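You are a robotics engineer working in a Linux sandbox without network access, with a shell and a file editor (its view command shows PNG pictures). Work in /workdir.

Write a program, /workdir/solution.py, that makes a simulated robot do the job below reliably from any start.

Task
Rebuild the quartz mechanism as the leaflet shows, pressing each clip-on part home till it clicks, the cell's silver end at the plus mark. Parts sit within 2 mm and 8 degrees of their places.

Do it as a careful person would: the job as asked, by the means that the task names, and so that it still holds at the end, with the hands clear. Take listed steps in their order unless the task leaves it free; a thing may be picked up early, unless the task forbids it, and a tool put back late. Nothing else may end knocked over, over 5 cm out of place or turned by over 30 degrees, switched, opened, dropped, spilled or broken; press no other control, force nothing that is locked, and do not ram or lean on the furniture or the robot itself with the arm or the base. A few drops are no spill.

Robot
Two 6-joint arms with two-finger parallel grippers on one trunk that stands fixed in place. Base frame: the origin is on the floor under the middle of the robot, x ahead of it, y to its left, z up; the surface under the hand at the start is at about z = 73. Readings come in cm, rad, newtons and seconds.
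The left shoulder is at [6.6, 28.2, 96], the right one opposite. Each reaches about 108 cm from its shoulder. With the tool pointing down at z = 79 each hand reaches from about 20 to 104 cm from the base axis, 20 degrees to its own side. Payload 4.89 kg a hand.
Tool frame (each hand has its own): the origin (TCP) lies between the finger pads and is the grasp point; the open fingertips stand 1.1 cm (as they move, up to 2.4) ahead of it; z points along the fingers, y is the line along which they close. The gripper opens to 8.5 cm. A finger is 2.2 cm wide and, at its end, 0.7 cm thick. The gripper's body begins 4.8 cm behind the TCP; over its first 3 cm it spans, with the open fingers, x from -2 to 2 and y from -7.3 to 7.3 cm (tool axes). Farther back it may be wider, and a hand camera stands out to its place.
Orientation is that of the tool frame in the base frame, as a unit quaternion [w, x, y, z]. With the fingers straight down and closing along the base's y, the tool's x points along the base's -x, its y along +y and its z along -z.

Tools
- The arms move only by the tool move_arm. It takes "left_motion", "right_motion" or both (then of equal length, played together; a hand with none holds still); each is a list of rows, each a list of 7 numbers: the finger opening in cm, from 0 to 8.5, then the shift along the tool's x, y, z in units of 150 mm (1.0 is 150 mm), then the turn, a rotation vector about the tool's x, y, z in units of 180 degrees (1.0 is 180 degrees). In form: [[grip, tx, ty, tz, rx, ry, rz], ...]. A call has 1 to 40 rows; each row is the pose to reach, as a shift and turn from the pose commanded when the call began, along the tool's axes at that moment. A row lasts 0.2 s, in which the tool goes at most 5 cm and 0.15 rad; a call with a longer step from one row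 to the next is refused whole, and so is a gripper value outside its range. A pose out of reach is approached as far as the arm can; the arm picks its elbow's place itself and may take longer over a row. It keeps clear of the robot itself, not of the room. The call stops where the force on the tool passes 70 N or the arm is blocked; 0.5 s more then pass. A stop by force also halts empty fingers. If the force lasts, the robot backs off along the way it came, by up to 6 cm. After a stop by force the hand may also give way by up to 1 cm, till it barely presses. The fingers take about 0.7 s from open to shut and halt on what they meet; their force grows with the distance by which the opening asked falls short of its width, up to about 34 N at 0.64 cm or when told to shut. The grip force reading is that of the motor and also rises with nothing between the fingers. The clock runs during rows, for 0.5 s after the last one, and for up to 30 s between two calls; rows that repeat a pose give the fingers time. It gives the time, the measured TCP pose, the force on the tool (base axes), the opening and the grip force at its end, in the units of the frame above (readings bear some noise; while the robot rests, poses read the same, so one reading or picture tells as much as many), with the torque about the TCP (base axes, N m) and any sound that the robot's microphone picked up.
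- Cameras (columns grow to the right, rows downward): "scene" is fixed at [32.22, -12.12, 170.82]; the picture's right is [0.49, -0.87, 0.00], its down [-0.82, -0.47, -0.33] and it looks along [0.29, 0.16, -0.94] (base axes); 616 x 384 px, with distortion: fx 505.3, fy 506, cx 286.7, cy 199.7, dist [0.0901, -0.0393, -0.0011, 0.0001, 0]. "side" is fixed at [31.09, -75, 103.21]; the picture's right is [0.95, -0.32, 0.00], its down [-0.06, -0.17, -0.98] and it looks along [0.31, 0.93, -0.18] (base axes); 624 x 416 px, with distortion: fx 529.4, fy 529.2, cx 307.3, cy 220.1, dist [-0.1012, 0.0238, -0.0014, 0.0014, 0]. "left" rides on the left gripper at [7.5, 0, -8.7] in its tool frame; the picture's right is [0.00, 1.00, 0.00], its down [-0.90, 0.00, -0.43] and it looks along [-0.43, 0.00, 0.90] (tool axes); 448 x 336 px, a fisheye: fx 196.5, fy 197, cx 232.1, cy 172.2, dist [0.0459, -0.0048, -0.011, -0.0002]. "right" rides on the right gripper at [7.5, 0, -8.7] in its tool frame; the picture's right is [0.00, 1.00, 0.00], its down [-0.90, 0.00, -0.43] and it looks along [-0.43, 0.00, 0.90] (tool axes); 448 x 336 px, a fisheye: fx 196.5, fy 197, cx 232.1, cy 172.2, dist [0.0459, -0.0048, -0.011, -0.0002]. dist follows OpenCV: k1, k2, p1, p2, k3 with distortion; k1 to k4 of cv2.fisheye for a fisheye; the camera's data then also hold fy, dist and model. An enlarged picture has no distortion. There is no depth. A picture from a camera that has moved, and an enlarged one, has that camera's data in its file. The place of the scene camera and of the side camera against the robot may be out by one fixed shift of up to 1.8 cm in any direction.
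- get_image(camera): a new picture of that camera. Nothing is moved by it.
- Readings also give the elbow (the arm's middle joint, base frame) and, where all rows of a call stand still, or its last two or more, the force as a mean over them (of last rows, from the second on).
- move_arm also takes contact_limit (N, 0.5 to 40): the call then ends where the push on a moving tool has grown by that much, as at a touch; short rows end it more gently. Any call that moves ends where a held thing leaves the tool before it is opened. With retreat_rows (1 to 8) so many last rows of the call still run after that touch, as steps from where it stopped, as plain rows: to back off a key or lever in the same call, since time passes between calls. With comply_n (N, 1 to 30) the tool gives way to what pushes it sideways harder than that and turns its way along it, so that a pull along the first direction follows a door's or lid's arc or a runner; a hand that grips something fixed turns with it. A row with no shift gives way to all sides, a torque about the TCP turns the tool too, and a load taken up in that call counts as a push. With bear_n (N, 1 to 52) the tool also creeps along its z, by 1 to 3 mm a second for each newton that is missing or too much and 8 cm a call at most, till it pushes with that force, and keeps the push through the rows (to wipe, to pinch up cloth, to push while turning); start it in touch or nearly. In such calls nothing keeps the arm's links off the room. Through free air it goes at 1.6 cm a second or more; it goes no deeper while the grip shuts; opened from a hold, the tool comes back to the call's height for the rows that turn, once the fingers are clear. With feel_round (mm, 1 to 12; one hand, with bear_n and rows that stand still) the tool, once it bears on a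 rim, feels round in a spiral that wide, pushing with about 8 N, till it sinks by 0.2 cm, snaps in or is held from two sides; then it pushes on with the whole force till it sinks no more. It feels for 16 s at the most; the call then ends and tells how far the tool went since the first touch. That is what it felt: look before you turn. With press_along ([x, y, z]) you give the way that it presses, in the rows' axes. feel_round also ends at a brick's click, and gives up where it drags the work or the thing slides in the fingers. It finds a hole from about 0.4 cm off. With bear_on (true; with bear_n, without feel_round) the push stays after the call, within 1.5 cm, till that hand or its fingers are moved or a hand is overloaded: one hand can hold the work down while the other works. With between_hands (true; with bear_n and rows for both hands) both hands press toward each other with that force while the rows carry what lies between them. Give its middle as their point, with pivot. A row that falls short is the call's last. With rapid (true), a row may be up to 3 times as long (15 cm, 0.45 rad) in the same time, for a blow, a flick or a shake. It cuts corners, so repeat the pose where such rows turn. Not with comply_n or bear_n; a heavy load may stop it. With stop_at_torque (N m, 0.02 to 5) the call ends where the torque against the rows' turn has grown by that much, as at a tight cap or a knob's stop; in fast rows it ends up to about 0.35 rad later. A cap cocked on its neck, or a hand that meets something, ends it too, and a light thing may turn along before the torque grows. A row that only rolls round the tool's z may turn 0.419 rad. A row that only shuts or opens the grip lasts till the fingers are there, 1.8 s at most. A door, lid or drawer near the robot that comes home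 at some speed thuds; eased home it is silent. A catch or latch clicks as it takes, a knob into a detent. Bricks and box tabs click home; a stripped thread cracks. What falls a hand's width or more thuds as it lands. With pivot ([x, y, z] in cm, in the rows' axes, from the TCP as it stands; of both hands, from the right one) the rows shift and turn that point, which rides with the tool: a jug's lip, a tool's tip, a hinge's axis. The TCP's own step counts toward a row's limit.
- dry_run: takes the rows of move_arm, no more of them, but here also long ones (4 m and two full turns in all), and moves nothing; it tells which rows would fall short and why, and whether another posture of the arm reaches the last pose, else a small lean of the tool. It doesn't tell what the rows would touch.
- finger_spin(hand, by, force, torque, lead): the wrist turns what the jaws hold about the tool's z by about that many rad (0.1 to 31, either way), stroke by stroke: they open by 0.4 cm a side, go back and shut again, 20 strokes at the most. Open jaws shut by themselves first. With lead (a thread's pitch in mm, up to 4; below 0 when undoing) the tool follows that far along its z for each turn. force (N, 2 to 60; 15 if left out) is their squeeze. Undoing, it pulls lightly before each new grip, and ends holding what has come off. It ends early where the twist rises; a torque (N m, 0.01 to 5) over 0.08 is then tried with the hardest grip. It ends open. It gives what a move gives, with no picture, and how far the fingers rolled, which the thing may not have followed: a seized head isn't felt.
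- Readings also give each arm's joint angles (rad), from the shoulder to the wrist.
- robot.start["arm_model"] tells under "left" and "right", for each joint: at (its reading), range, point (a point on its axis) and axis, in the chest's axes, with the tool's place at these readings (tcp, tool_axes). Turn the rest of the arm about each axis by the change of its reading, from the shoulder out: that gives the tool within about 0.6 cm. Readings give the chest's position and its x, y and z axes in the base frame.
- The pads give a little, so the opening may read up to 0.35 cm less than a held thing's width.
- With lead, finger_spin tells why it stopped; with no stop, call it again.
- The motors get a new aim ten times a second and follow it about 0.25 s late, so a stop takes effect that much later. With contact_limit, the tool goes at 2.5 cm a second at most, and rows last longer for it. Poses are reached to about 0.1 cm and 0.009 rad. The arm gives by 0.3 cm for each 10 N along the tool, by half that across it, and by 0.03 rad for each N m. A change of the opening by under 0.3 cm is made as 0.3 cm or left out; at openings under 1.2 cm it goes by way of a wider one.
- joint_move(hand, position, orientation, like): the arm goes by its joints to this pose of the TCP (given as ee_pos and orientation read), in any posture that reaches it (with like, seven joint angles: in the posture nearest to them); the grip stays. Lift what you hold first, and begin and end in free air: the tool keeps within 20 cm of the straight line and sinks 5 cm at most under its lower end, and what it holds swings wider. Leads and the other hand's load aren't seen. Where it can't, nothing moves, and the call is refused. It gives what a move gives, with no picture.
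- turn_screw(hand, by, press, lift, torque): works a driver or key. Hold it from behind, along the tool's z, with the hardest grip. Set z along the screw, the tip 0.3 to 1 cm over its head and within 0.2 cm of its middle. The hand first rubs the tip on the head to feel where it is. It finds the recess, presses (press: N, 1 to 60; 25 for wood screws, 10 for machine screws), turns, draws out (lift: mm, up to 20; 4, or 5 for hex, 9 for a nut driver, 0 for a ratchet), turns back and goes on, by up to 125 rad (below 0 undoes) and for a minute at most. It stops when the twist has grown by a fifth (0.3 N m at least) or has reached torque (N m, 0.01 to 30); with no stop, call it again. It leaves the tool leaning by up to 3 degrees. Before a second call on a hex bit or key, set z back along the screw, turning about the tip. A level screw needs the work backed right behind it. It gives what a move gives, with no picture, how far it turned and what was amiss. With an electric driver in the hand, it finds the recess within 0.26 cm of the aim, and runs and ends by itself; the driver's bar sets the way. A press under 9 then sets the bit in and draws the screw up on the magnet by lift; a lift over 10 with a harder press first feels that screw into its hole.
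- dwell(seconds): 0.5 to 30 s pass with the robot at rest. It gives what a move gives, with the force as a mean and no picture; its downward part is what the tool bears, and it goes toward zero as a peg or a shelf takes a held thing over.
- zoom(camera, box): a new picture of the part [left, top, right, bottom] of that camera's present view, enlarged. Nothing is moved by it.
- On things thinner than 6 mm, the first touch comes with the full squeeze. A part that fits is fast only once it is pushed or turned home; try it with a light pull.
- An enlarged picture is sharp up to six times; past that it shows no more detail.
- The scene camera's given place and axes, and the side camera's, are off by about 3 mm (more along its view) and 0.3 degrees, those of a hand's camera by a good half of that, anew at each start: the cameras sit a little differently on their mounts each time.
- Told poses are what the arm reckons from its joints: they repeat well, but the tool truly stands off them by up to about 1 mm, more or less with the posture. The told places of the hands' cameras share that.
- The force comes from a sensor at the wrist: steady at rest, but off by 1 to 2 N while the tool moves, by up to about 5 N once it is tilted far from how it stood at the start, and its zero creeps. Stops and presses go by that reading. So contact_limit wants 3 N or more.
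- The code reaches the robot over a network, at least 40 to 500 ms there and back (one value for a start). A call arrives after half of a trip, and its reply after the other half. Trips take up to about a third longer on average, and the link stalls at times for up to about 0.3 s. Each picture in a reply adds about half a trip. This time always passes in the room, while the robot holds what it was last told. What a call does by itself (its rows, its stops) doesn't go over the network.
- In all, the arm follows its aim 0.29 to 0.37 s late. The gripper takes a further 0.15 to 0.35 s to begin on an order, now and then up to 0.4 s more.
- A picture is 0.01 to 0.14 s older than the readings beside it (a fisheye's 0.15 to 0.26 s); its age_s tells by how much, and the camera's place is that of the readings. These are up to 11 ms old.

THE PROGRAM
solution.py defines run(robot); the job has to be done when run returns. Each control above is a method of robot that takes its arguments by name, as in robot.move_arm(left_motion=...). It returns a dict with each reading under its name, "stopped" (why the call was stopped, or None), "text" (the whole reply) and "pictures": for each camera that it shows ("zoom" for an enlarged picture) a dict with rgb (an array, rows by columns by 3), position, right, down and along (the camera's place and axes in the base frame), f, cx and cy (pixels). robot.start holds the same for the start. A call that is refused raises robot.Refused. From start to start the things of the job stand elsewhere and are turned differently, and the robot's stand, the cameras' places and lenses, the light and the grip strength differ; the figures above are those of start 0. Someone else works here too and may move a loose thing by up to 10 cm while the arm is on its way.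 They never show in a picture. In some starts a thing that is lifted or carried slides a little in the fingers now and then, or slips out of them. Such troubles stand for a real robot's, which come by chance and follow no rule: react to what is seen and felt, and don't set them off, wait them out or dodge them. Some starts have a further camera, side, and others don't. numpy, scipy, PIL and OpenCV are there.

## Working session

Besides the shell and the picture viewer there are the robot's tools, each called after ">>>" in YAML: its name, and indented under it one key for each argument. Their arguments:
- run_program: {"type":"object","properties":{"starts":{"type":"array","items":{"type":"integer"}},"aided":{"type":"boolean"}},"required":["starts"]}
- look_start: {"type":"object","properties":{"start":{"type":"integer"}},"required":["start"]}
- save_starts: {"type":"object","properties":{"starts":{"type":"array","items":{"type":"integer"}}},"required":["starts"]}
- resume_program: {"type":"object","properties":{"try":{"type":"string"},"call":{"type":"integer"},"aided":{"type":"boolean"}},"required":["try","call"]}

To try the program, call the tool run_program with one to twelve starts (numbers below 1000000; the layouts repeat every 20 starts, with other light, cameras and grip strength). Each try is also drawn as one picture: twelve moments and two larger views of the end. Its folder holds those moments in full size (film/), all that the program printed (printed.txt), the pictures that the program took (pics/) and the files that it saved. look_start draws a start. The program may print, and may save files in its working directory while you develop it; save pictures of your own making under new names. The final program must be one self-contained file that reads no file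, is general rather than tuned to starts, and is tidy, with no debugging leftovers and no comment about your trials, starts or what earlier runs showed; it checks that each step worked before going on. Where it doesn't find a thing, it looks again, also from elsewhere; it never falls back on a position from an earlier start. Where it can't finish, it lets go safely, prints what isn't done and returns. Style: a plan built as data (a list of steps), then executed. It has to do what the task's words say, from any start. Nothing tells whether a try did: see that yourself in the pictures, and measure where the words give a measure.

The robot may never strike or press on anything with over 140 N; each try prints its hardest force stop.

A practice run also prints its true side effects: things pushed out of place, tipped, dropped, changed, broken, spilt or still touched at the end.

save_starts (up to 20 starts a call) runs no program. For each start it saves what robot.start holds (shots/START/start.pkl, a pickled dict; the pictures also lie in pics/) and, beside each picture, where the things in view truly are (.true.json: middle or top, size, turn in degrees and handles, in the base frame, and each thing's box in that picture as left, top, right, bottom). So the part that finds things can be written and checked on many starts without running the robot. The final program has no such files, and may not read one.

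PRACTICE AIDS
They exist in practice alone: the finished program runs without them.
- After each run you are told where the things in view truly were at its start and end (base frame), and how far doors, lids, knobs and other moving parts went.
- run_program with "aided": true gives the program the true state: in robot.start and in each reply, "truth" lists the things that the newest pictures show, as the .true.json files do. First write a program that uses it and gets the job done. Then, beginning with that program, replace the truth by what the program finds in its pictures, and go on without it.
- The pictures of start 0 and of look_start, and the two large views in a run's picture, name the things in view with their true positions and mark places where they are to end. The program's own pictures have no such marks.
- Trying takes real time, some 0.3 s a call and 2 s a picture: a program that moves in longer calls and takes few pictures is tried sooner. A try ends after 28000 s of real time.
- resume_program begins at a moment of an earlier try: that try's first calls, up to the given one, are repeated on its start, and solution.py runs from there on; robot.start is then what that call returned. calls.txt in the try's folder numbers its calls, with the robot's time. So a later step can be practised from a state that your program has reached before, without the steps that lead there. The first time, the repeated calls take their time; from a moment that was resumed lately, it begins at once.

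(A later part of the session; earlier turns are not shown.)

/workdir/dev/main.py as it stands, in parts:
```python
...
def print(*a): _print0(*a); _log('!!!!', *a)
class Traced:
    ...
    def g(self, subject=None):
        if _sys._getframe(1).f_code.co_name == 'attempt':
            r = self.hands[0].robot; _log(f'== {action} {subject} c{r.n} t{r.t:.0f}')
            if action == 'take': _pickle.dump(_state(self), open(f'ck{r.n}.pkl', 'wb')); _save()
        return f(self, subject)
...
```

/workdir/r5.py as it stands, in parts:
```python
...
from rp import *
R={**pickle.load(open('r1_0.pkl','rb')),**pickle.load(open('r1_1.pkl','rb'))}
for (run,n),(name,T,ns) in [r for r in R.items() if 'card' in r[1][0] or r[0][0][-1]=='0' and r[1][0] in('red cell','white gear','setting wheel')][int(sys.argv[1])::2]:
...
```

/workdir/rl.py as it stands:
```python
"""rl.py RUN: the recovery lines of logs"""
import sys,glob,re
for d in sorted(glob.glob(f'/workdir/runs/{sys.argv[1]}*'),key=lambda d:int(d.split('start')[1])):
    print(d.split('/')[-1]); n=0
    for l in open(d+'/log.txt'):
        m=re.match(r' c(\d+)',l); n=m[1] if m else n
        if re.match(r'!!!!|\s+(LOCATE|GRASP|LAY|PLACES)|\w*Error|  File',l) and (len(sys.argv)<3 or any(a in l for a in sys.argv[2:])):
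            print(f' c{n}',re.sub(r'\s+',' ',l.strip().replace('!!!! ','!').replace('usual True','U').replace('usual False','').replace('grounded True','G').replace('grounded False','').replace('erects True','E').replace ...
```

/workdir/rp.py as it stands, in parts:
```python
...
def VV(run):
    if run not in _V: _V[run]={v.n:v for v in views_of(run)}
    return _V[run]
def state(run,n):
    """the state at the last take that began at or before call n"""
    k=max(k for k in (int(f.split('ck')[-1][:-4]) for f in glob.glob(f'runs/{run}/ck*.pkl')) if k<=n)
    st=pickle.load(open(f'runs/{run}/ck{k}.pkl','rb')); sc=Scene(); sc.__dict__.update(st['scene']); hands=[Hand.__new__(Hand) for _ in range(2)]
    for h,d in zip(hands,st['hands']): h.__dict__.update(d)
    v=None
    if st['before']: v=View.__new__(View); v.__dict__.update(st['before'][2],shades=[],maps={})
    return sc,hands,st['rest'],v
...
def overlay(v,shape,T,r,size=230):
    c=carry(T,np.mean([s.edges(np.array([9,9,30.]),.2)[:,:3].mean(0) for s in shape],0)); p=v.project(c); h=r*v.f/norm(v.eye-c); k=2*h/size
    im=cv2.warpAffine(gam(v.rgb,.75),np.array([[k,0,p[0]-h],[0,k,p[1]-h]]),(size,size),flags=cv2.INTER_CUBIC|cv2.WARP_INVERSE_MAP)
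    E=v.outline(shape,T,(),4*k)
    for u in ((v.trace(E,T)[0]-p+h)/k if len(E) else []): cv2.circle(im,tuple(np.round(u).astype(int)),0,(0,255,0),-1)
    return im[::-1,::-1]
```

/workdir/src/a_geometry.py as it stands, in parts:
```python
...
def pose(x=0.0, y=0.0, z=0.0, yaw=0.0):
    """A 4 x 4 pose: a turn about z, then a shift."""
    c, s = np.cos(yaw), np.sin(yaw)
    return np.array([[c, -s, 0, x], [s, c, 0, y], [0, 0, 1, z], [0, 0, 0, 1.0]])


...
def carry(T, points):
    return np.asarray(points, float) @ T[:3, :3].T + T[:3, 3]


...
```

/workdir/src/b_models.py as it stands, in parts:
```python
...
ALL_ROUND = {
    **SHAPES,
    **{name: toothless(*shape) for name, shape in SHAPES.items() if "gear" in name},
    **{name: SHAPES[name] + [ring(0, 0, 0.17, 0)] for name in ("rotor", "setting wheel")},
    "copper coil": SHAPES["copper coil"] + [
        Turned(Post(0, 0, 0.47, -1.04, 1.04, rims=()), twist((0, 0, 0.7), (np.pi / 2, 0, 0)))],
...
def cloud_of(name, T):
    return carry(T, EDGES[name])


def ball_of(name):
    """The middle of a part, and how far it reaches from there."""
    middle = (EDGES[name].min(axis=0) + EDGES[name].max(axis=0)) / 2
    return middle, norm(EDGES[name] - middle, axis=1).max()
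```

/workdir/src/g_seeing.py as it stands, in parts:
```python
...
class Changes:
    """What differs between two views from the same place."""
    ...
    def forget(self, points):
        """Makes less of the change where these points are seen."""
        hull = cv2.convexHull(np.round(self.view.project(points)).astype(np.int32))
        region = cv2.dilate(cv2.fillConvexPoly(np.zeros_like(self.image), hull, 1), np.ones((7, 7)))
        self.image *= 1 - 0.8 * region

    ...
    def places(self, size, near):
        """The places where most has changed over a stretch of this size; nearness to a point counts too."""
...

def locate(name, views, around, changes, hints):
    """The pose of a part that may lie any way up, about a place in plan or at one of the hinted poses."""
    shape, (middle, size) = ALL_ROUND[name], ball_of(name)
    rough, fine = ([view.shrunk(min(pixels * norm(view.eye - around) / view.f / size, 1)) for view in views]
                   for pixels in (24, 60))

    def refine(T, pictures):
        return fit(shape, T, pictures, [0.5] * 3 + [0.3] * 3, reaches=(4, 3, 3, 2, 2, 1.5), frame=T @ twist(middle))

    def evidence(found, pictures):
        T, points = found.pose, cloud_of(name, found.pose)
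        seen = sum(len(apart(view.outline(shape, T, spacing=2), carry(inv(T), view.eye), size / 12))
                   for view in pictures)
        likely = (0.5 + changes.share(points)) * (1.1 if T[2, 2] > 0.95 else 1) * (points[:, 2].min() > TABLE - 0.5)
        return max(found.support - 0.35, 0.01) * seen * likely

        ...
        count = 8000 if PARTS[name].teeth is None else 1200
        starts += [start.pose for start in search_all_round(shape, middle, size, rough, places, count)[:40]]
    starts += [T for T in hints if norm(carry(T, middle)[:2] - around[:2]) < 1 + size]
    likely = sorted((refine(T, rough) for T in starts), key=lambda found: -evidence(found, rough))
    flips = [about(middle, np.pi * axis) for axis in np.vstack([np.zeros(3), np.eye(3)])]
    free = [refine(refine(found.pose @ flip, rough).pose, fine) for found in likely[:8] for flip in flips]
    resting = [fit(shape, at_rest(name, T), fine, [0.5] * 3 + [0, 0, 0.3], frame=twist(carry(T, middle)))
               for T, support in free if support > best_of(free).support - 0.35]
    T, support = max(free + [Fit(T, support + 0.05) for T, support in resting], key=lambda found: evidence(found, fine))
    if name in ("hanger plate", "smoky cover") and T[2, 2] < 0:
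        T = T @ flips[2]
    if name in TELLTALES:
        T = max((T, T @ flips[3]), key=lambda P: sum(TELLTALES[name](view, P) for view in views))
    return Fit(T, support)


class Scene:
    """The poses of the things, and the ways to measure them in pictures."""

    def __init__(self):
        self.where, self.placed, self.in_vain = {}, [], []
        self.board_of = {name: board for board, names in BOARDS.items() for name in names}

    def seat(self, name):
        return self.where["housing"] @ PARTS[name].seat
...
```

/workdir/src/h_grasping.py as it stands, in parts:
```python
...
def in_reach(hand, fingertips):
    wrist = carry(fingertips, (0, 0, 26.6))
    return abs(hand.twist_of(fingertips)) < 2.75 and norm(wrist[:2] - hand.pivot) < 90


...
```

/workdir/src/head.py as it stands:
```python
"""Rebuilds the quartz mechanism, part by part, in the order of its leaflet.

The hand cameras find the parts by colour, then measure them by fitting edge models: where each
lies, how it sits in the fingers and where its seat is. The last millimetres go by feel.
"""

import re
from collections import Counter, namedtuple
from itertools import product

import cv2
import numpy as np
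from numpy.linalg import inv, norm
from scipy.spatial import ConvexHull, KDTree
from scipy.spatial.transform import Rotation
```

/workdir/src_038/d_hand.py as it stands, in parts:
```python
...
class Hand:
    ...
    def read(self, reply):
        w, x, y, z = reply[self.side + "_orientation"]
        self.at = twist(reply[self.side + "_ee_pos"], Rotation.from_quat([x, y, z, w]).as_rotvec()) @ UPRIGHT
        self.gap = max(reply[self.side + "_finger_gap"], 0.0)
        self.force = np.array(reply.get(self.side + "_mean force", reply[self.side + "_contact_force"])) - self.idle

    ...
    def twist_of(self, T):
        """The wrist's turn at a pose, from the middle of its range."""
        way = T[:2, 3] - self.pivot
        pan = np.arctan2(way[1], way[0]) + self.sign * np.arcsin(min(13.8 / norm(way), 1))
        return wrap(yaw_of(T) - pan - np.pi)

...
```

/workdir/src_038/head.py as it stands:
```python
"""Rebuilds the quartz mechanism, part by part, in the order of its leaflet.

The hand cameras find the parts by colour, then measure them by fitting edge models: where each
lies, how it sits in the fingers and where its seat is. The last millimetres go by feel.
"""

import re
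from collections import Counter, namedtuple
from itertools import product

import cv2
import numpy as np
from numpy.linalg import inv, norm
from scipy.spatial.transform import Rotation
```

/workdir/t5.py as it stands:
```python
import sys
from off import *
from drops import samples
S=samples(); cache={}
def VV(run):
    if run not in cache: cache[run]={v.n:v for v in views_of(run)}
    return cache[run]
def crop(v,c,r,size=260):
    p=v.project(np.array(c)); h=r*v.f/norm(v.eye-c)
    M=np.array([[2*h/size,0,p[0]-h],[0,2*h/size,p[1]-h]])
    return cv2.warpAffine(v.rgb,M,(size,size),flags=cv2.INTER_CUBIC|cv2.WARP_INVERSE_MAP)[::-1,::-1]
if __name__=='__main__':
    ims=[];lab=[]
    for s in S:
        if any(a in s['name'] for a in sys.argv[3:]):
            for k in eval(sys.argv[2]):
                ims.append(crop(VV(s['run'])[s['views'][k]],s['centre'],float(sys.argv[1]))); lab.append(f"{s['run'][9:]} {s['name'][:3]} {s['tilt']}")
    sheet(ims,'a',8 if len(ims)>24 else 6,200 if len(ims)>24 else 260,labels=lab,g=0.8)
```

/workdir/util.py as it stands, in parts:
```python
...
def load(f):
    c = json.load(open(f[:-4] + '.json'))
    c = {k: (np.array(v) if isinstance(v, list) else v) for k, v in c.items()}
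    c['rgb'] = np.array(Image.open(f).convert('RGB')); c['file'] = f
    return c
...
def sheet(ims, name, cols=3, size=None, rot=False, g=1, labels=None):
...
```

```bash
cd /workdir; python3 - <<'E'
p='src/h_grasping.py'; s=open(p).read()
s=s.replace('''    wrist = carry(fingertips, (0, 0, 26.6))
    return abs(hand.twist_of(fingertips)) < 2.75 and''','''    wrist, lean = carry(fingertips, (0, 0, 26.6)), norm(fingertips[:2, 2])
    return abs(hand.twist_of(fingertips)) < 2.93 - 0.4 * lean and''')
open(p,'w').write(s)
E
cat > r6.py <<'E'
import sys,inspect
from rp import *
import off
src=open('src/g_seeing.py').read(); src=src[src.index('def locate'):src.index('class Scene')]
exec(src.replace("    T, support = max(free +","    for f in sorted(free+resting,key=lambda f:-evidence(f,fine))[:60:3]: print(round(f.support,2),round(evidence(f,fine)),f.pose[2,:3].round(2),carry(f.pose,middle).round(1))\n    T, support = max(free +"))
R={**pickle.load(open('r1_0.pkl','rb')),**pickle.load(open('r1_1.pkl','rb'))}
for (run,n),(name,T,ns) in [r for r in R.items() if r[0][0][-1]=='0' and 'card' in r[1][0]]:
    sc,hands,rest,before=state(run,n); V=[VV(run)[k] for k in ns]
    ch=Changes(before,VV(run)[n]); ch.forget(cloud_of(name,rest['source'])); place=ch.places(ball_of(name)[1],rest['astray'])[0]
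    T,sup=locate(name,V,place,ch,[])
E
python3 r6.py
```

```text
0.77 191 [ 0.03  1.   -0.08] [62.5 -2.4 73.1]
0.76 186 [ 0.03  1.   -0.08] [62.5 -2.4 73.1]
0.76 182 [ 0.03  1.   -0.08] [62.5 -2.4 73.1]
0.72 173 [0.   0.98 0.22] [62.6 -2.3 73.1]
0.72 173 [0.   0.98 0.22] [62.6 -2.3 73.1]
0.72 171 [0.   0.98 0.22] [62.6 -2.3 73.1]
0.56 147 [-0. -1. -0.] [62.6 -2.3 72.9]
0.56 144 [ 0. -1. -0.] [62.6 -2.3 73. ]
0.72 142 [0.   0.98 0.22] [62.6 -2.3 72.9]
0.72 142 [0.   0.98 0.22] [62.6 -2.3 72.9]
0.71 141 [0.   0.98 0.22] [62.6 -2.4 72.9]
0.63 117 [-0.03  1.    0.02] [62.5 -2.4 73.1]
0.62 113 [-0.04  1.    0.02] [62.5 -2.4 73.1]
0.61 111 [-0.04  1.    0.02] [62.5 -2.4 73.1]
0.5 103 [-0.03 -1.   -0.08] [62.5 -2.4 73.3]
0.49 99 [-0.03 -1.   -0.07] [62.5 -2.4 73.3]
0.43 51 [ 0.04 -1.    0.02] [62.5 -2.4 73.2]
0.42 48 [ 0.03 -1.    0.02] [62.5 -2.4 73.3]
0.42 45 [ 0. -1.  0.] [62.6 -2.4 73.2]
0.42 44 [ 0.03 -1.    0.02] [62.5 -2.4 73.3]
```

```bash
cd /workdir; cat > r6.py <<'E'
import sys,inspect
from rp import *
src=open('src/g_seeing.py').read(); src=src[src.index('def locate'):src.index('class Scene')]
exec(src.replace("    T, support = max(free +","    global FIN; FIN=sorted(free+resting,key=lambda f:-evidence(f,fine))\n    T, support = max(free +"))
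R={**pickle.load(open('r1_0.pkl','rb')),**pickle.load(open('r1_1.pkl','rb'))}
for (run,n),(name,T,ns) in [r for r in R.items() if r[0][0][-1]=='0' and 'card' in r[1][0]]:
    sc,hands,rest,before=state(run,n); V=[VV(run)[k] for k in ns]
    ch=Changes(before,VV(run)[n]); ch.forget(cloud_of(name,rest['source'])); place=ch.places(ball_of(name)[1],rest['astray'])[0]
    T,sup=locate(name,V,place,ch,[]); keep=[]
    for f in FIN:
        if f.pose[2,1]>0 and all(norm((f.pose-g.pose)[:3,:3])>.1 for g in keep): keep.append(f); print(round(f.support,2),f.pose[:3,2].round(2))
    sheet([overlay(v,ALL_ROUND[name],f.pose,2.5,330) for v in V for f in keep[:4]],'a',len(keep[:4]))
E
python3 r6.py
```

```text
0.77 [ 1.    0.04 -0.08]
0.73 [-0.98 -0.03  0.22]
0.72 [0.98 0.03 0.22]
0.63 [-1.   -0.05  0.02]
```

View /workdir/v/a.png

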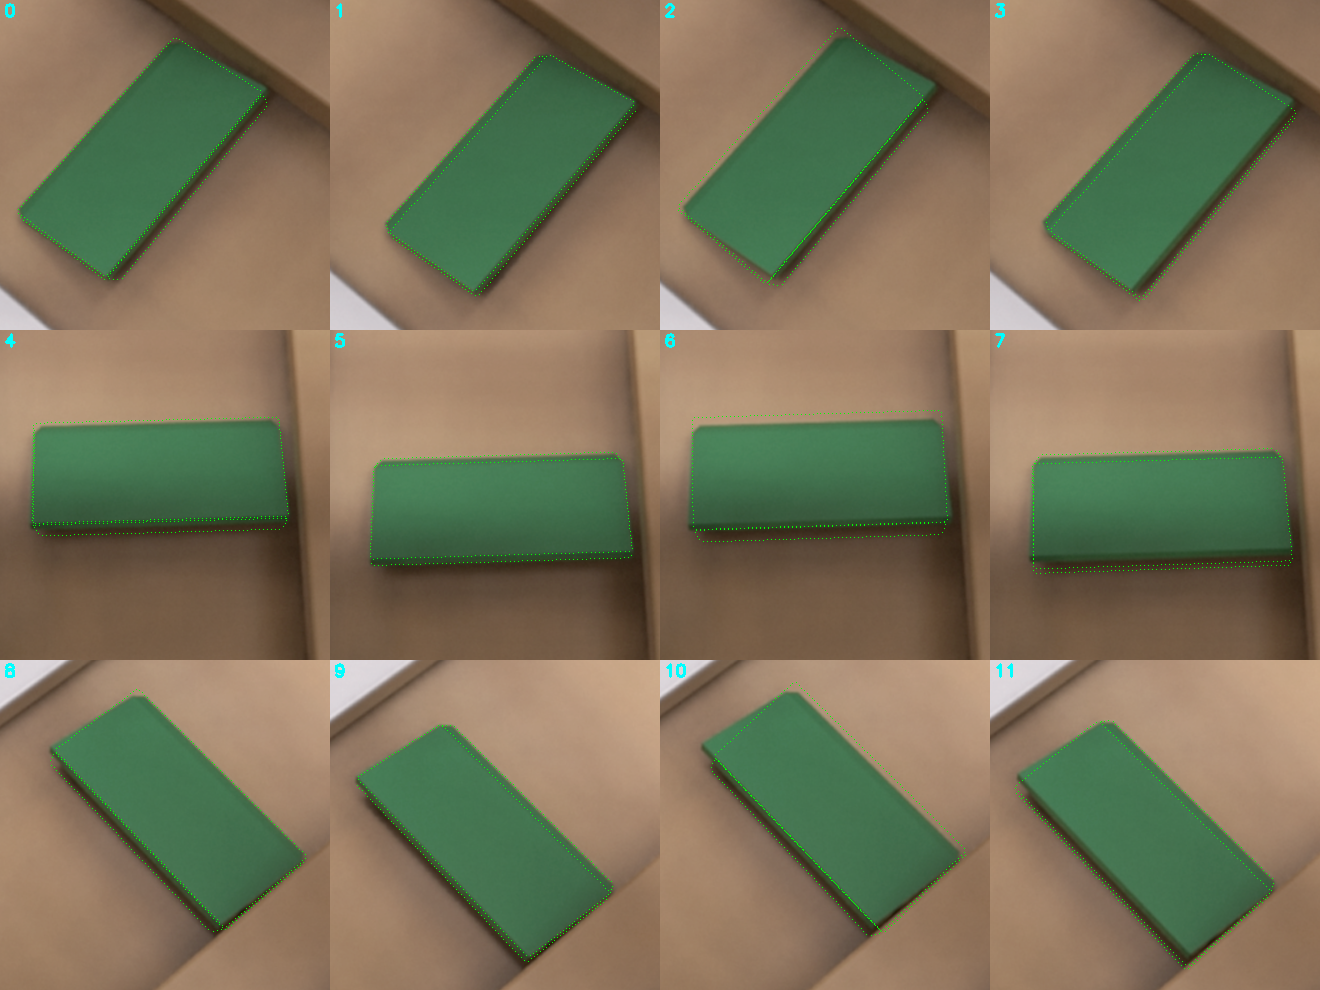

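```bash
cd /workdir; cat > fin.py <<'E'
import sys
from rp import *
import t5
src=open('src/g_seeing.py').read(); src=src[src.index('def locate'):src.index('class Scene')]
exec(src.replace("    T, support = max(free +","    global FIN; FIN=[(*f,0) for f in free]+[(*f,1) for f in resting]\n    T, support = max(free +"))
class NoCh:
    def share(s,p): return 1
k=int(sys.argv[1]); out={}
for i,s in list(enumerate(t5.S))[k::2]:
    if s['tilt']==0 and i%3 and 'gear' in s['name']: continue
    V=[t5.VV(s['run'])[n] for n in s['views']]; mid,size=ball_of(s['name'])
    c=np.array(s['centre'])+[*np.random.RandomState(i).uniform(-.3,.3,2)*(1+size/2),0]; c[2]=74.2
    locate(s['name'],V,c,NoCh(),[]); out[i]=FIN; pickle.dump(out,open(f'fin{k}.pkl','wb'))
E
nohup python3 fin.py 0 > fin0.txt 2>&1 & nohup python3 fin.py 1 > fin1.txt 2>&1 &
cd /workdir; sed -i 's/^SEED, COUNT, LAST = .*/SEED, COUNT, LAST = 0, 16, None/' dev/e5.py; python3 build.py main e5
```

```text
2188 lines
```

>>> run_program:
  starts: [0,1,4,6]
  aided: true

```text
start 0: the simulator could not run this start; take another

start 1: the simulator could not run this start; take another

start 4: the program ran to its end; ended at 1443 s after 535 calls; force stops 0; side effects: none; picture: runs/040_start4/film.png
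truly, at the start (base frame, cm): stator plate middle [57.1, -16.6, 75.0], turned -83.0 degrees; copper coil middle [49.5, -7.3, 75.5], turned -83.0 degrees; rotor middle [61.9, 9.6, 73.9], turned 100.0 degrees; white gear middle [64.4, 20.3, 73.8], turned 177.0 degrees; yellow gear middle [31.7, 10.0, 73.7], turned -169.0 degrees; blue gear middle [55.8, 39.4, 75.5], turned -81.0 degrees; red gear middle [57.6, 28.5, 75.4], turned -81.0 degrees; green gear middle [51.2, 33.1, 75.4], turned -81.0 degrees; circuit card middle [49.9, -12.5, 74.9], turned -83.0 degrees; bridge plate middle [55.7, -8.9, 75.0], turned -83.0 degrees; gold contact middle [50.8, -18.1, 74.9], turned -83.0 degrees; silver contact middle [51.3, -22.3, 74.9], turned -83.0 degrees; smoky cover middle [39.2, 20.9, 74.1], turned -54.0 degrees; setting wheel middle [38.9, -0.4, 73.6], turned 146.0 degrees; hanger plate middle [57.4, -21.6, 75.0], turned -83.0 degrees; red cell middle [34.7, -16.6, 73.7], turned 45.0 degrees
truly, at the end (base frame, cm): stator plate middle [56.5, -3.8, 73.9], turned -133.0 degrees; copper coil middle [54.0, 16.7, 73.6], turned 80.0 degrees; rotor middle [60.2, 10.8, 73.9], turned 126.0 degrees; white gear middle [60.7, 21.8, 73.8], turned 170.0 degrees; yellow gear middle [33.9, 9.1, 73.7], turned -150.0 degrees; blue gear middle [46.2, 14.5, 73.6], turned -154.0 degrees; red gear middle [40.6, 6.8, 73.5], turned -47.0 degrees; green gear middle [41.8, 13.6, 73.5], turned -164.0 degrees; circuit card middle [44.0, -0.3, 73.1], turned 104.0 degrees; bridge plate middle [56.4, -6.7, 75.2], turned -75.0 degrees; gold contact middle [56.5, -2.0, 73.4], turned -79.0 degrees; silver contact middle [57.7, 0.1, 73.4], turned -90.0 degrees; smoky cover middle [39.3, 21.7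, 74.1], turned -49.0 degrees; setting wheel middle [52.0, -8.2, 74.7], turned 149.0 degrees; hanger plate middle [61.9, -6.7, 73.1], turned -88.0 degrees; red cell middle [46.7, 12.1, 73.8], turned -102.0 degrees
GAVE UP stator plate
GAVE UP rotor
GAVE UP copper coil
GAVE UP circuit card
GAVE UP white gear
GAVE UP yellow gear
GAVE UP blue gear
GAVE UP green gear
GAVE UP red gear
GAVE UP bridge plate
GAVE UP silver contact
GAVE UP gold contact
GAVE UP smoky cover
GAVE UP hanger plate
GAVE UP setting wheel
GAVE UP red cell
sim time 1442.8 cpu 594

start 6: the simulator could not run this start; take another
```

```bash
cd /workdir && ps aux | grep -v grep | grep python | head; python3 rl.py 040_start4 | head -60; ls; wc -l src/*.py dev/*.py
```

```text
040_start4
 c41 !examine (stator plate): DROPPED
 c43 PLACES pic 44 [[56.0, -3.4], [57.1, -16.6], [60.2, -4.7]] near [55.5 -3.1 81. ]
 c49 !CRASH Traceback (most recent call last):
 c49 File "solution.py", line 2175, in attempt
 c49 File "solution.py", line 2130, in g
 c49 File "solution.py", line 1712, in take
 c49 File "solution.py", line 1688, in track_down
 c49 File "solution.py", line 2094, in locate
 c49 File "solution.py", line 1130, in locate
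 c49 File "solution.py", line 2061, in fit
 c49 IndexError: list index out of range
 c52 PLACES pic 53 [[56.0, -3.4], [49.7, -7.3], [57.6, -17.2]] near [55.5 -3.1 81. ]
 c58 !CRASH Traceback (most recent call last):
 c58 File "solution.py", line 2175, in attempt
 c58 File "solution.py", line 2130, in g
 c58 File "solution.py", line 1712, in take
 c58 File "solution.py", line 1688, in track_down
 c58 File "solution.py", line 2094, in locate
 c58 File "solution.py", line 1130, in locate
 c58 File "solution.py", line 2061, in fit
 c58 IndexError: list index out of range
 c60 !GAVE UP stator plate
 c73 !examine (rotor): DROPPED
 c75 PLACES pic 76 [[59.9, 10.8], [54.7, 7.3], [56.9, 10.6]] near [55.6 14.6 81.2]
 c81 !CRASH Traceback (most recent call last):
 c81 File "solution.py", line 2175, in attempt
 c81 File "solution.py", line 2130, in g
 c81 File "solution.py", line 1712, in take
 c81 File "solution.py", line 1688, in track_down
 c81 File "solution.py", line 2094, in locate
 c81 File "solution.py", line 1130, in locate
 c81 File "solution.py", line 2061, in fit
 c81 IndexError: list index out of range
 c84 PLACES pic 85 [[59.8, 10.7], [54.6, 7.3], [55.0, 9.8]] near [55.6 14.6 81.2]
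 c90 !CRASH Traceback (most recent call last):
 c90 File "solution.py", line 2175, in attempt
 c90 File "solution.py", line 2130, in g
 c90 File "solution.py", line 1712, in take
 c90 File "solution.py", line 1688, in track_down
 c90 File "solution.py", line 2094, in locate
 c90 File "solution.py", line 1130, in locate
 c90 File "solution.py", line 2061, in fit
 c90 IndexError: list index out of range
 c92 !GAVE UP rotor
 c105 !line_up (copper coil): DROPPED
 c107 PLACES pic 108 [[53.7, 16.0], [57.7, 16.9], [54.9, 8.5]] near [52.6 11.7 81. ]
 c113 !CRASH Traceback (most recent call last):
 c113 File "solution.py", line 2175, in attempt
 c113 File "solution.py", line 2130, in g
 c113 File "solution.py", line 1712, in take
 c113 File "solution.py", line 1688, in track_down
 c113 File "solution.py", line 2094, in locate
 c113 File "solution.py", line 1130, in locate
 c113 File "solution.py", line 2061, in fit
 c113 IndexError: list index out of range
 c116 PLACES pic 117 [[53.6, 16.1], [48.8, -6.2], [57.7, 16.2]] near [52.6 11.7 81. ]
 c122 !CRASH Traceback (most recent call last):
 c122 File "solution.py", line 2175, in attempt
 c122 File "solution.py", line 2130, in g
base.py
brief.py
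build.py
crop.py
dev
drops.py
ev.py
ev0.pkl
ev0.txt
ev0x.pkl
ev1.pkl
ev1.txt
ev1x.pkl
evp.py
evs.pkl
evs.py
fin.py
fin0.pkl
fin0.txt
fin1.pkl
fin1.txt
housing.pkl
housing2.pkl
l1.py
lib.py
loc.py
m1.py
m10.py
m11.py
m12.py
m13.py
m14.py
m15.py
m16.py
m17.py
m18.py
m19.py
m2.py
m20.py
m21.py
m22.py
m23.py
m24.py
m25.py
m3.py
m30.py
m31.py
m32.py
m33.py
m34.py
m35.py
m36.py
m37.py
m4.py
m5.py
m6.py
m7.py
m8.py
m9.py
meas.py
off.py
pics
pl.py
pl0.txt
pl1.txt
pl2.py
r1.py
r10.txt
r11.txt
r1_0.pkl
r1_1.pkl
r2.py
r3.py
r4.py
r5.py
r6.py
rl.py
rp.py
runs
shots
show.py
sm.py
solution.py
src
src_032
src_038
start0
sv.py
sv0.txt
sv1.txt
t1.py
t10.py
t2.py
t3.py
t4.py
t5.py
t6.py
t7.pkl
t7.py
t8.py
t9.py
tri.py
util.py
v
   223 src/a_geometry.py
   228 src/b_models.py
   172 src/c_fitting.py
   157 src/d_hand.py
    58 src/e_parts.py
   167 src/f_finding.py
   326 src/g_seeing.py
   180 src/h_grasping.py
    15 src/head.py
   431 src/i_work.py
    43 src/k_plan.py
    19 dev/e1.py
    36 dev/e2.py
    33 dev/e3.py
    39 dev/e4.py
    34 dev/e5.py
   130 dev/main.py
    16 dev/t1.py
   121 dev/t2.py
    12 dev/t3.py
   117 dev/t4.py
    11 dev/t5.py
    13 dev/t6.py
    14 dev/t7.py
    15 dev/t8.py
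    46 dev/trace.py
  2656 total
```

```bash
cd /workdir && cat dev/main.py dev/e5.py build.py
```

```text
# ======== development wrapper
import time as _time, pickle as _pickle, sys as _sys, traceback as _tb
from PIL import Image as _Image
_LOG, _OUT = [], open('log.txt', 'w', buffering=1)
_print0 = print
def _log(*a): _print0(*a, file=_OUT)
def print(*a): _print0(*a); _log('!!!!', *a)
class Traced:
    def __init__(s, robot):
        s._r = robot; s.start = robot.start; s.Refused = robot.Refused; s.n = 0; s.t = 0; s.truth = None
    def __getattr__(s, name):
        f = getattr(s._r, name)
        def call(**kw):
            rep = f(**kw); s.n += 1; s.truth = rep.get('truth'); s.truth = s.truth.get('things') if isinstance(s.truth, dict) else s.truth
            if name == 'move_arm':
                side = 'left' if 'left_motion' in kw else 'right'; s.t = rep['clock']
                rows = kw.get(side + '_motion'); opt = ' '.join(f'{k[:3]}{v}' for k, v in kw.items() if 'motion' not in k)
                extra = [l[:l.find(';')] if l.startswith('stopped') else l for l in rep['text'].splitlines() if not l.startswith(('left', 'right', 'clock', 'chest')) and l.strip()]
                _log(f" c{s.n} t{rep['clock']:.0f} {side[0]} n{len(rows)} g{rows[-1][0]:.2f} {opt} -> {rep[side+'_ee_pos']} gap {rep[side+'_finger_gap']} F {rep.get(side+'_mean force', rep[side+'_contact_force'])}", ' | '.join(extra)[:260])
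            elif 'heard' in rep['text'].lower(): _log(' c%d' % s.n, name, 'HEARD', rep['text'][-200:])
            return rep
        return call
_fit0, _count = fit, [0]
def _overlay(v, items, shades=(), scale=2):
    im = cv2.resize((255 * (v.rgb / 255.) ** 0.7).astype(np.uint8), None, fx=scale, fy=scale, interpolation=cv2.INTER_CUBIC)
    for k, (shape, T) in enumerate(items):
        E = v.outline(shape, T, shades, 3)
        if not len(E): continue
        uv = np.round((v.trace(E, T)[0] + .5) * scale - .5).astype(int); im[uv[:, 1], uv[:, 0]] = im[uv[:, 1], uv[:, 0] + 1] = (0, 255, 0)
    return im[::-1, ::-1]
def _name(shape):
    return 'housing' if shape is HOUSING else next((k for k, v in SHAPES.items() if v is shape), 'other')
_FITS = []
def fit(shape, T, views, play, shades=(), **kw):
    out = _fit0(shape, T, views, play, shades, **kw); _count[0] += 1
    F = kw.get('frame', T); d = untwist(inv(F) @ out.pose @ inv(T) @ F); dp = F[:3, :3].T @ (out.pose[:3, 3] - T[:3, 3])
    if re.search(r'likeness|locate\.', _sys._getframe(1).f_code.co_qualname): return out
    _log(f"   fit{_count[0]} {_name(shape)} {_sys._getframe(1).f_code.co_qualname.split('.')[1]} pic{[getattr(v,'n','?') for v in views]} sup {out.support:.2f} at {out.pose[:3,3].round(3)} yaw {np.degrees(yaw_of(out.pose)):.1f} d {dp.round(2)} r {np.degrees(d[3:]).round(1)}")
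    _FITS.append((_count[0], shape if _name(shape) == 'other' else _name(shape), out.pose, [v.n for v in views], [(_name(s), P) for s, P in shades if _name(s) != 'other']))
    return out
_look0 = Hand.look
def _look(self, *a, **k):
    v = _look0(self, *a, **k); v.n = self.robot.n
    _LOG.append(dict(n=v.n, side=self.side, at=self.at, gap=self.gap, camera=v.camera, f=v.f, c=v.centre, row=v.finger_row))
    return v
Hand.look = _look
_find0 = TablePlan.find
def _find(self, mark, count=1):
    fs = _find0(self, mark, count); f = fs[0]; _log('   find', next((k for k, v in MARKS.items() if v is mark), 'board'), round(f.support, 2), f.pose[:3, 3].round(1), round(np.degrees(yaw_of(f.pose)))); return fs
_lik0 = Scene.likeliest
def _lik(self, name, plan):
    f = _lik0(self, name, plan); _log('   LIKELIEST', name, round(f.support, 2), None if f.pose is None else f.pose[:3, 3].round(1)); return f
Scene.likeliest = _lik
_hc0 = hole_contrast
def hole_contrast(v, T):
    c = _hc0(v, T); _log('   HOLE', round(c, 2)); return c
TablePlan.find = _find
_held0 = Scene.measure_held
def _held(self, name, hand, held, view):
    f = _held0(self, name, hand, held, view); out = f.pose; _log('   HELD', name, out[:3, 3].round(3), 'change', (out - held)[:3, 3].round(3), 'tilt', np.degrees(np.arcsin(out[:2, 2])).round(1), 'sup', round(f.support, 2), 'pic', view.n)
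    for t in hand.robot.truth or []:
        if t['name'] == name: _log('   TRUE', t['centre'], t['tilt'], 'inhand', carry(inv(hand.at), t['centre']).round(2), 'seen', carry(out, (0, 0, t['size'][2] / 2)).round(2))
    return f
Scene.measure_held = _held
_seated0 = Workshop.seated_hand
def _seated(self, name, housing):
    out = _seated0(self, name, housing); _log('   HOME', out[:3, 3].round(3)); return out
Workshop.seated_hand = _seated
_locate0 = locate
def locate(name, views, around, changes, hints):
    t0 = _time.process_time(); f = _locate0(name, views, around, changes, hints); T = f.pose; c = carry(T, ball_of(name)[0])
    t = next((t for t in _ROBOT[0].truth or [] if t['name'] == name), None)
    _log('   LOCATE', name, 'pics', [v.n for v in views], 'around', around.round(1), 'sup', round(f.support, 2), 'share', round(float(changes.share(cloud_of(name, T))), 2), 'at', c.round(2), 'tilt', round(np.degrees(np.arccos(T[2, 2].clip(-1, 1)))), 'TRUE', t and (t['centre'], t['tilt']), f'{_time.process_time() - t0:.0f}s')
    _FITS.append((-views[0].n, name, T, [v.n for v in views], [])); _save()
    return f
_places0 = Changes.places
def _places(self, size, near):
    out = _places0(self, size, near); _log('   PLACES pic', self.view.n, [list(map(float, p[:2].round(1))) for p in out], 'near', near.round(1)); cv2.imwrite(f'chg{self.view.n}.png', np.uint8(255 * self.image)); return out
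Changes.places = _places
_choose0 = choose_grasp
def choose_grasp(name, T, others, hand, failed):
    t0 = _time.process_time(); g = _choose0(name, T, others, hand, failed)
    _log('   GRASP', name, g and f'merit {g.merit:.2f} w {g.width:.2f} op {g.opening:.2f} usual {g.usual} grounded {g.grounded} erects {g.erects} at {g.pose[:3, 3].round(2)} head {np.degrees(yaw_of(g.pose)):.0f} pitch {np.degrees(np.arcsin(-g.pose[2, 0])):.0f} roll {np.degrees(np.arcsin(g.pose[2, 1])):.0f} lay {laying(name, g.held, g.width)[1]:.2f}', f'{_time.process_time() - t0:.0f}s')
    return g
_lay0 = Workshop.lay_down
def _lay(self, name):
    L, cost = laying(name, self.held, self.grasp.width); P = L @ self.held
    _log(f'   LAY {name} cost {cost:.2f} pitch {np.degrees(np.arcsin(-L[2, 0])):.0f} roll {np.degrees(np.arcsin(L[2, 1])):.0f} tilt {np.degrees(np.arccos((P[:3, :3] @ BACKS.get(name, (0, 0, 1)))[2])):.0f} drop {cloud_of(name, P)[:, 2].min():.2f}'); return _lay0(self, name)
Workshop.lay_down = _lay
_drag0 = choose_drag
def choose_drag(name, T, others, hand):
    d = _drag0(name, T, others, hand); _log('   GRASP drag', name, d and (d[0][:3, 3].round(1), round(np.degrees(yaw_of(d[0]))), round(np.degrees(np.arcsin(-d[0][2, 0]))), d[1].round(1))); return d
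_ROBOT = []
def _state(shop):
    return dict(n=shop.hands[0].robot.n, scene=shop.scene.__dict__, hands=[{k: v for k, v in h.__dict__.items() if k != 'robot'} for h in shop.hands], hand=shop.hands.index(shop.hand) if shop.hand else None,
                rest={k: tuple(v) if isinstance(v, Grasp) else [tuple(g) for g in v] if k == 'failed' else v for k, v in shop.__dict__.items() if k not in ('hands', 'scene', 'hand', 'backing', 'before')},
                before=shop.before and (shop.hands.index(shop.before[0]), shop.before[1], {k: v for k, v in shop.before[2].__dict__.items() if k not in ('shades', 'maps')}))
def _save():
    _pickle.dump(_LOG, open('views.pkl', 'wb'))
    _pickle.dump([(i, s if isinstance(s, str) else 'other', P, n, sh) for i, s, P, n, sh in _FITS], open('fits.pkl', 'wb'))
def _wrap(action):
    f = getattr(Workshop, action)
    def g(self, subject=None):
        if _sys._getframe(1).f_code.co_name == 'attempt':
            r = self.hands[0].robot; _log(f'== {action} {subject} c{r.n} t{r.t:.0f}')
            if action == 'take': _pickle.dump(_state(self), open(f'ck{r.n}.pkl', 'wb')); _save()
        return f(self, subject)
    setattr(Workshop, action, g)
for _a in {s.action for s in make_plan()} | {'recover', 'put_back'}: _wrap(_a)
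np.set_printoptions(suppress=True)
_run0, _init0, _plan0 = run, Workshop.__init__, make_plan
def run(robot):
    global make_plan
    robot = Traced(robot); _ROBOT.append(robot)
    if RESUME:
        st = _pickle.load(open(RESUME, 'rb')); robot.n = st['n']
        def init(self, robot):
            self.hands = [Hand.__new__(Hand) for _ in range(2)]; self.scene = Scene(); self.scene.__dict__.update(st['scene']); self.__dict__.update(st['rest']); self.backing = None
            for h, d in zip(self.hands, st['hands']): h.__dict__.update(d); h.robot = robot
            self.hand = None if st['hand'] is None else self.hands[st['hand']]
            self.grasp = self.grasp and Grasp(*self.grasp); self.failed = [Grasp(*g) for g in self.failed]; self.before = None
            if st['before']:
                v = View.__new__(View); v.__dict__.update(st['before'][2], shades=[], maps={}); self.before = self.hands[st['before'][0]], st['before'][1], v
        Workshop.__init__ = init
        make_plan = lambda: [s for s in _plan0()[3:] if s.subject not in st['scene']['placed']]
    try: _run0(robot)
    except Exception: _log(_tb.format_exc()); raise
    finally: _save(); _print0('sim time', robot.t, 'cpu', round(_time.process_time()))
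RESUME = None
# every chosen part is let fall once on its way; a part that is given up is skipped
import random as _random
DROPS = None
_rnd, _todo, _now = _random.Random(), set(), [None]
_travel0 = Workshop.travel
def _travel(self, h, goal, **o):
    step = _sys._getframe(1).f_code.co_name; name = _sys._getframe(1).f_locals.get('name')
    if step in ('examine', 'line_up') and name in _todo and (step == 'line_up' or _rnd.random() < .6):
        _todo.discard(name); width = self.grasp.width
        h.go(above(h.aim, TRAVEL)); rows = h.line(h.aim, above(goal, TRAVEL), 2.0); k = max(int(_rnd.uniform(.15, 1) * len(rows)) - 2, 0); rows = rows[:k + 5]; rows += rows[-1:] * 3
        steps = [untwist(UPRIGHT @ inv(h.aim) @ T @ UPRIGHT) for T in rows]
        rep = h.robot.move_arm(**{h.side + '_motion': [[float(v) for v in (0 if i < k else min(width + .6, 8.5), *s[:3] / 15, *s[3:] / np.pi)] for i, s in enumerate(steps)]})
        h.read(rep); h.aim = h.at if rep['stopped'] else rows[-1]; h.grip = min(width + .6, 8.5)
        raise Trouble('DROPPED')
    return _travel0(self, h, goal, **o)
Workshop.travel = _travel
def _run0(robot):
    _rnd.seed(int(abs(sum(robot.start['pictures']['scene']['position'])) * 1000) + SEED); _todo.update(DROPS or _rnd.sample(list(PARTS), COUNT))
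    shop, plan, failures, index = Workshop(robot), make_plan(), Counter(), 0
    def attempt(action, subject):
        try: getattr(shop, action)(subject); return True
        except (Trouble, robot.Refused) as trouble: _log('!!!!', f"{action} ({subject}): {trouble}"); return False
        except Exception: _log('!!!! CRASH', _tb.format_exc()); failures[subject] += 2; return False
    while index < len(plan):
        action, subject = plan[index]
        if subject == LAST and action == 'take': break
        if attempt(action, subject): index += 1; continue
        failures[subject] += 1; attempt('recover', subject); subjects = [s.subject for s in plan]
        if failures[subject] >= 6:
            attempt('put_back', subject); print('GAVE UP', subject); shop.astray = shop.held = None; shop.scene.board_of.pop(subject, None)
            index = len(plan) - subjects[::-1].index(subject)
        else: index = subjects.index(subject)
    attempt('clear_hands', None)
SEED, COUNT, LAST = 0, 16, None
"""build.py [dev files...]: solution.py from src (+ dev wrappers)"""
import sys, glob
parts=['src/head.py']+sorted(glob.glob('src/?_*.py'))+['dev/%s.py'%a for a in sys.argv[1:]]
text=open(parts[0]).read()+''.join('\n\n'+open(p).read() for p in parts[1:])
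compile(text,'solution.py','exec'); open('solution.py','w').write(text); print(len(text.splitlines()),'lines')
```

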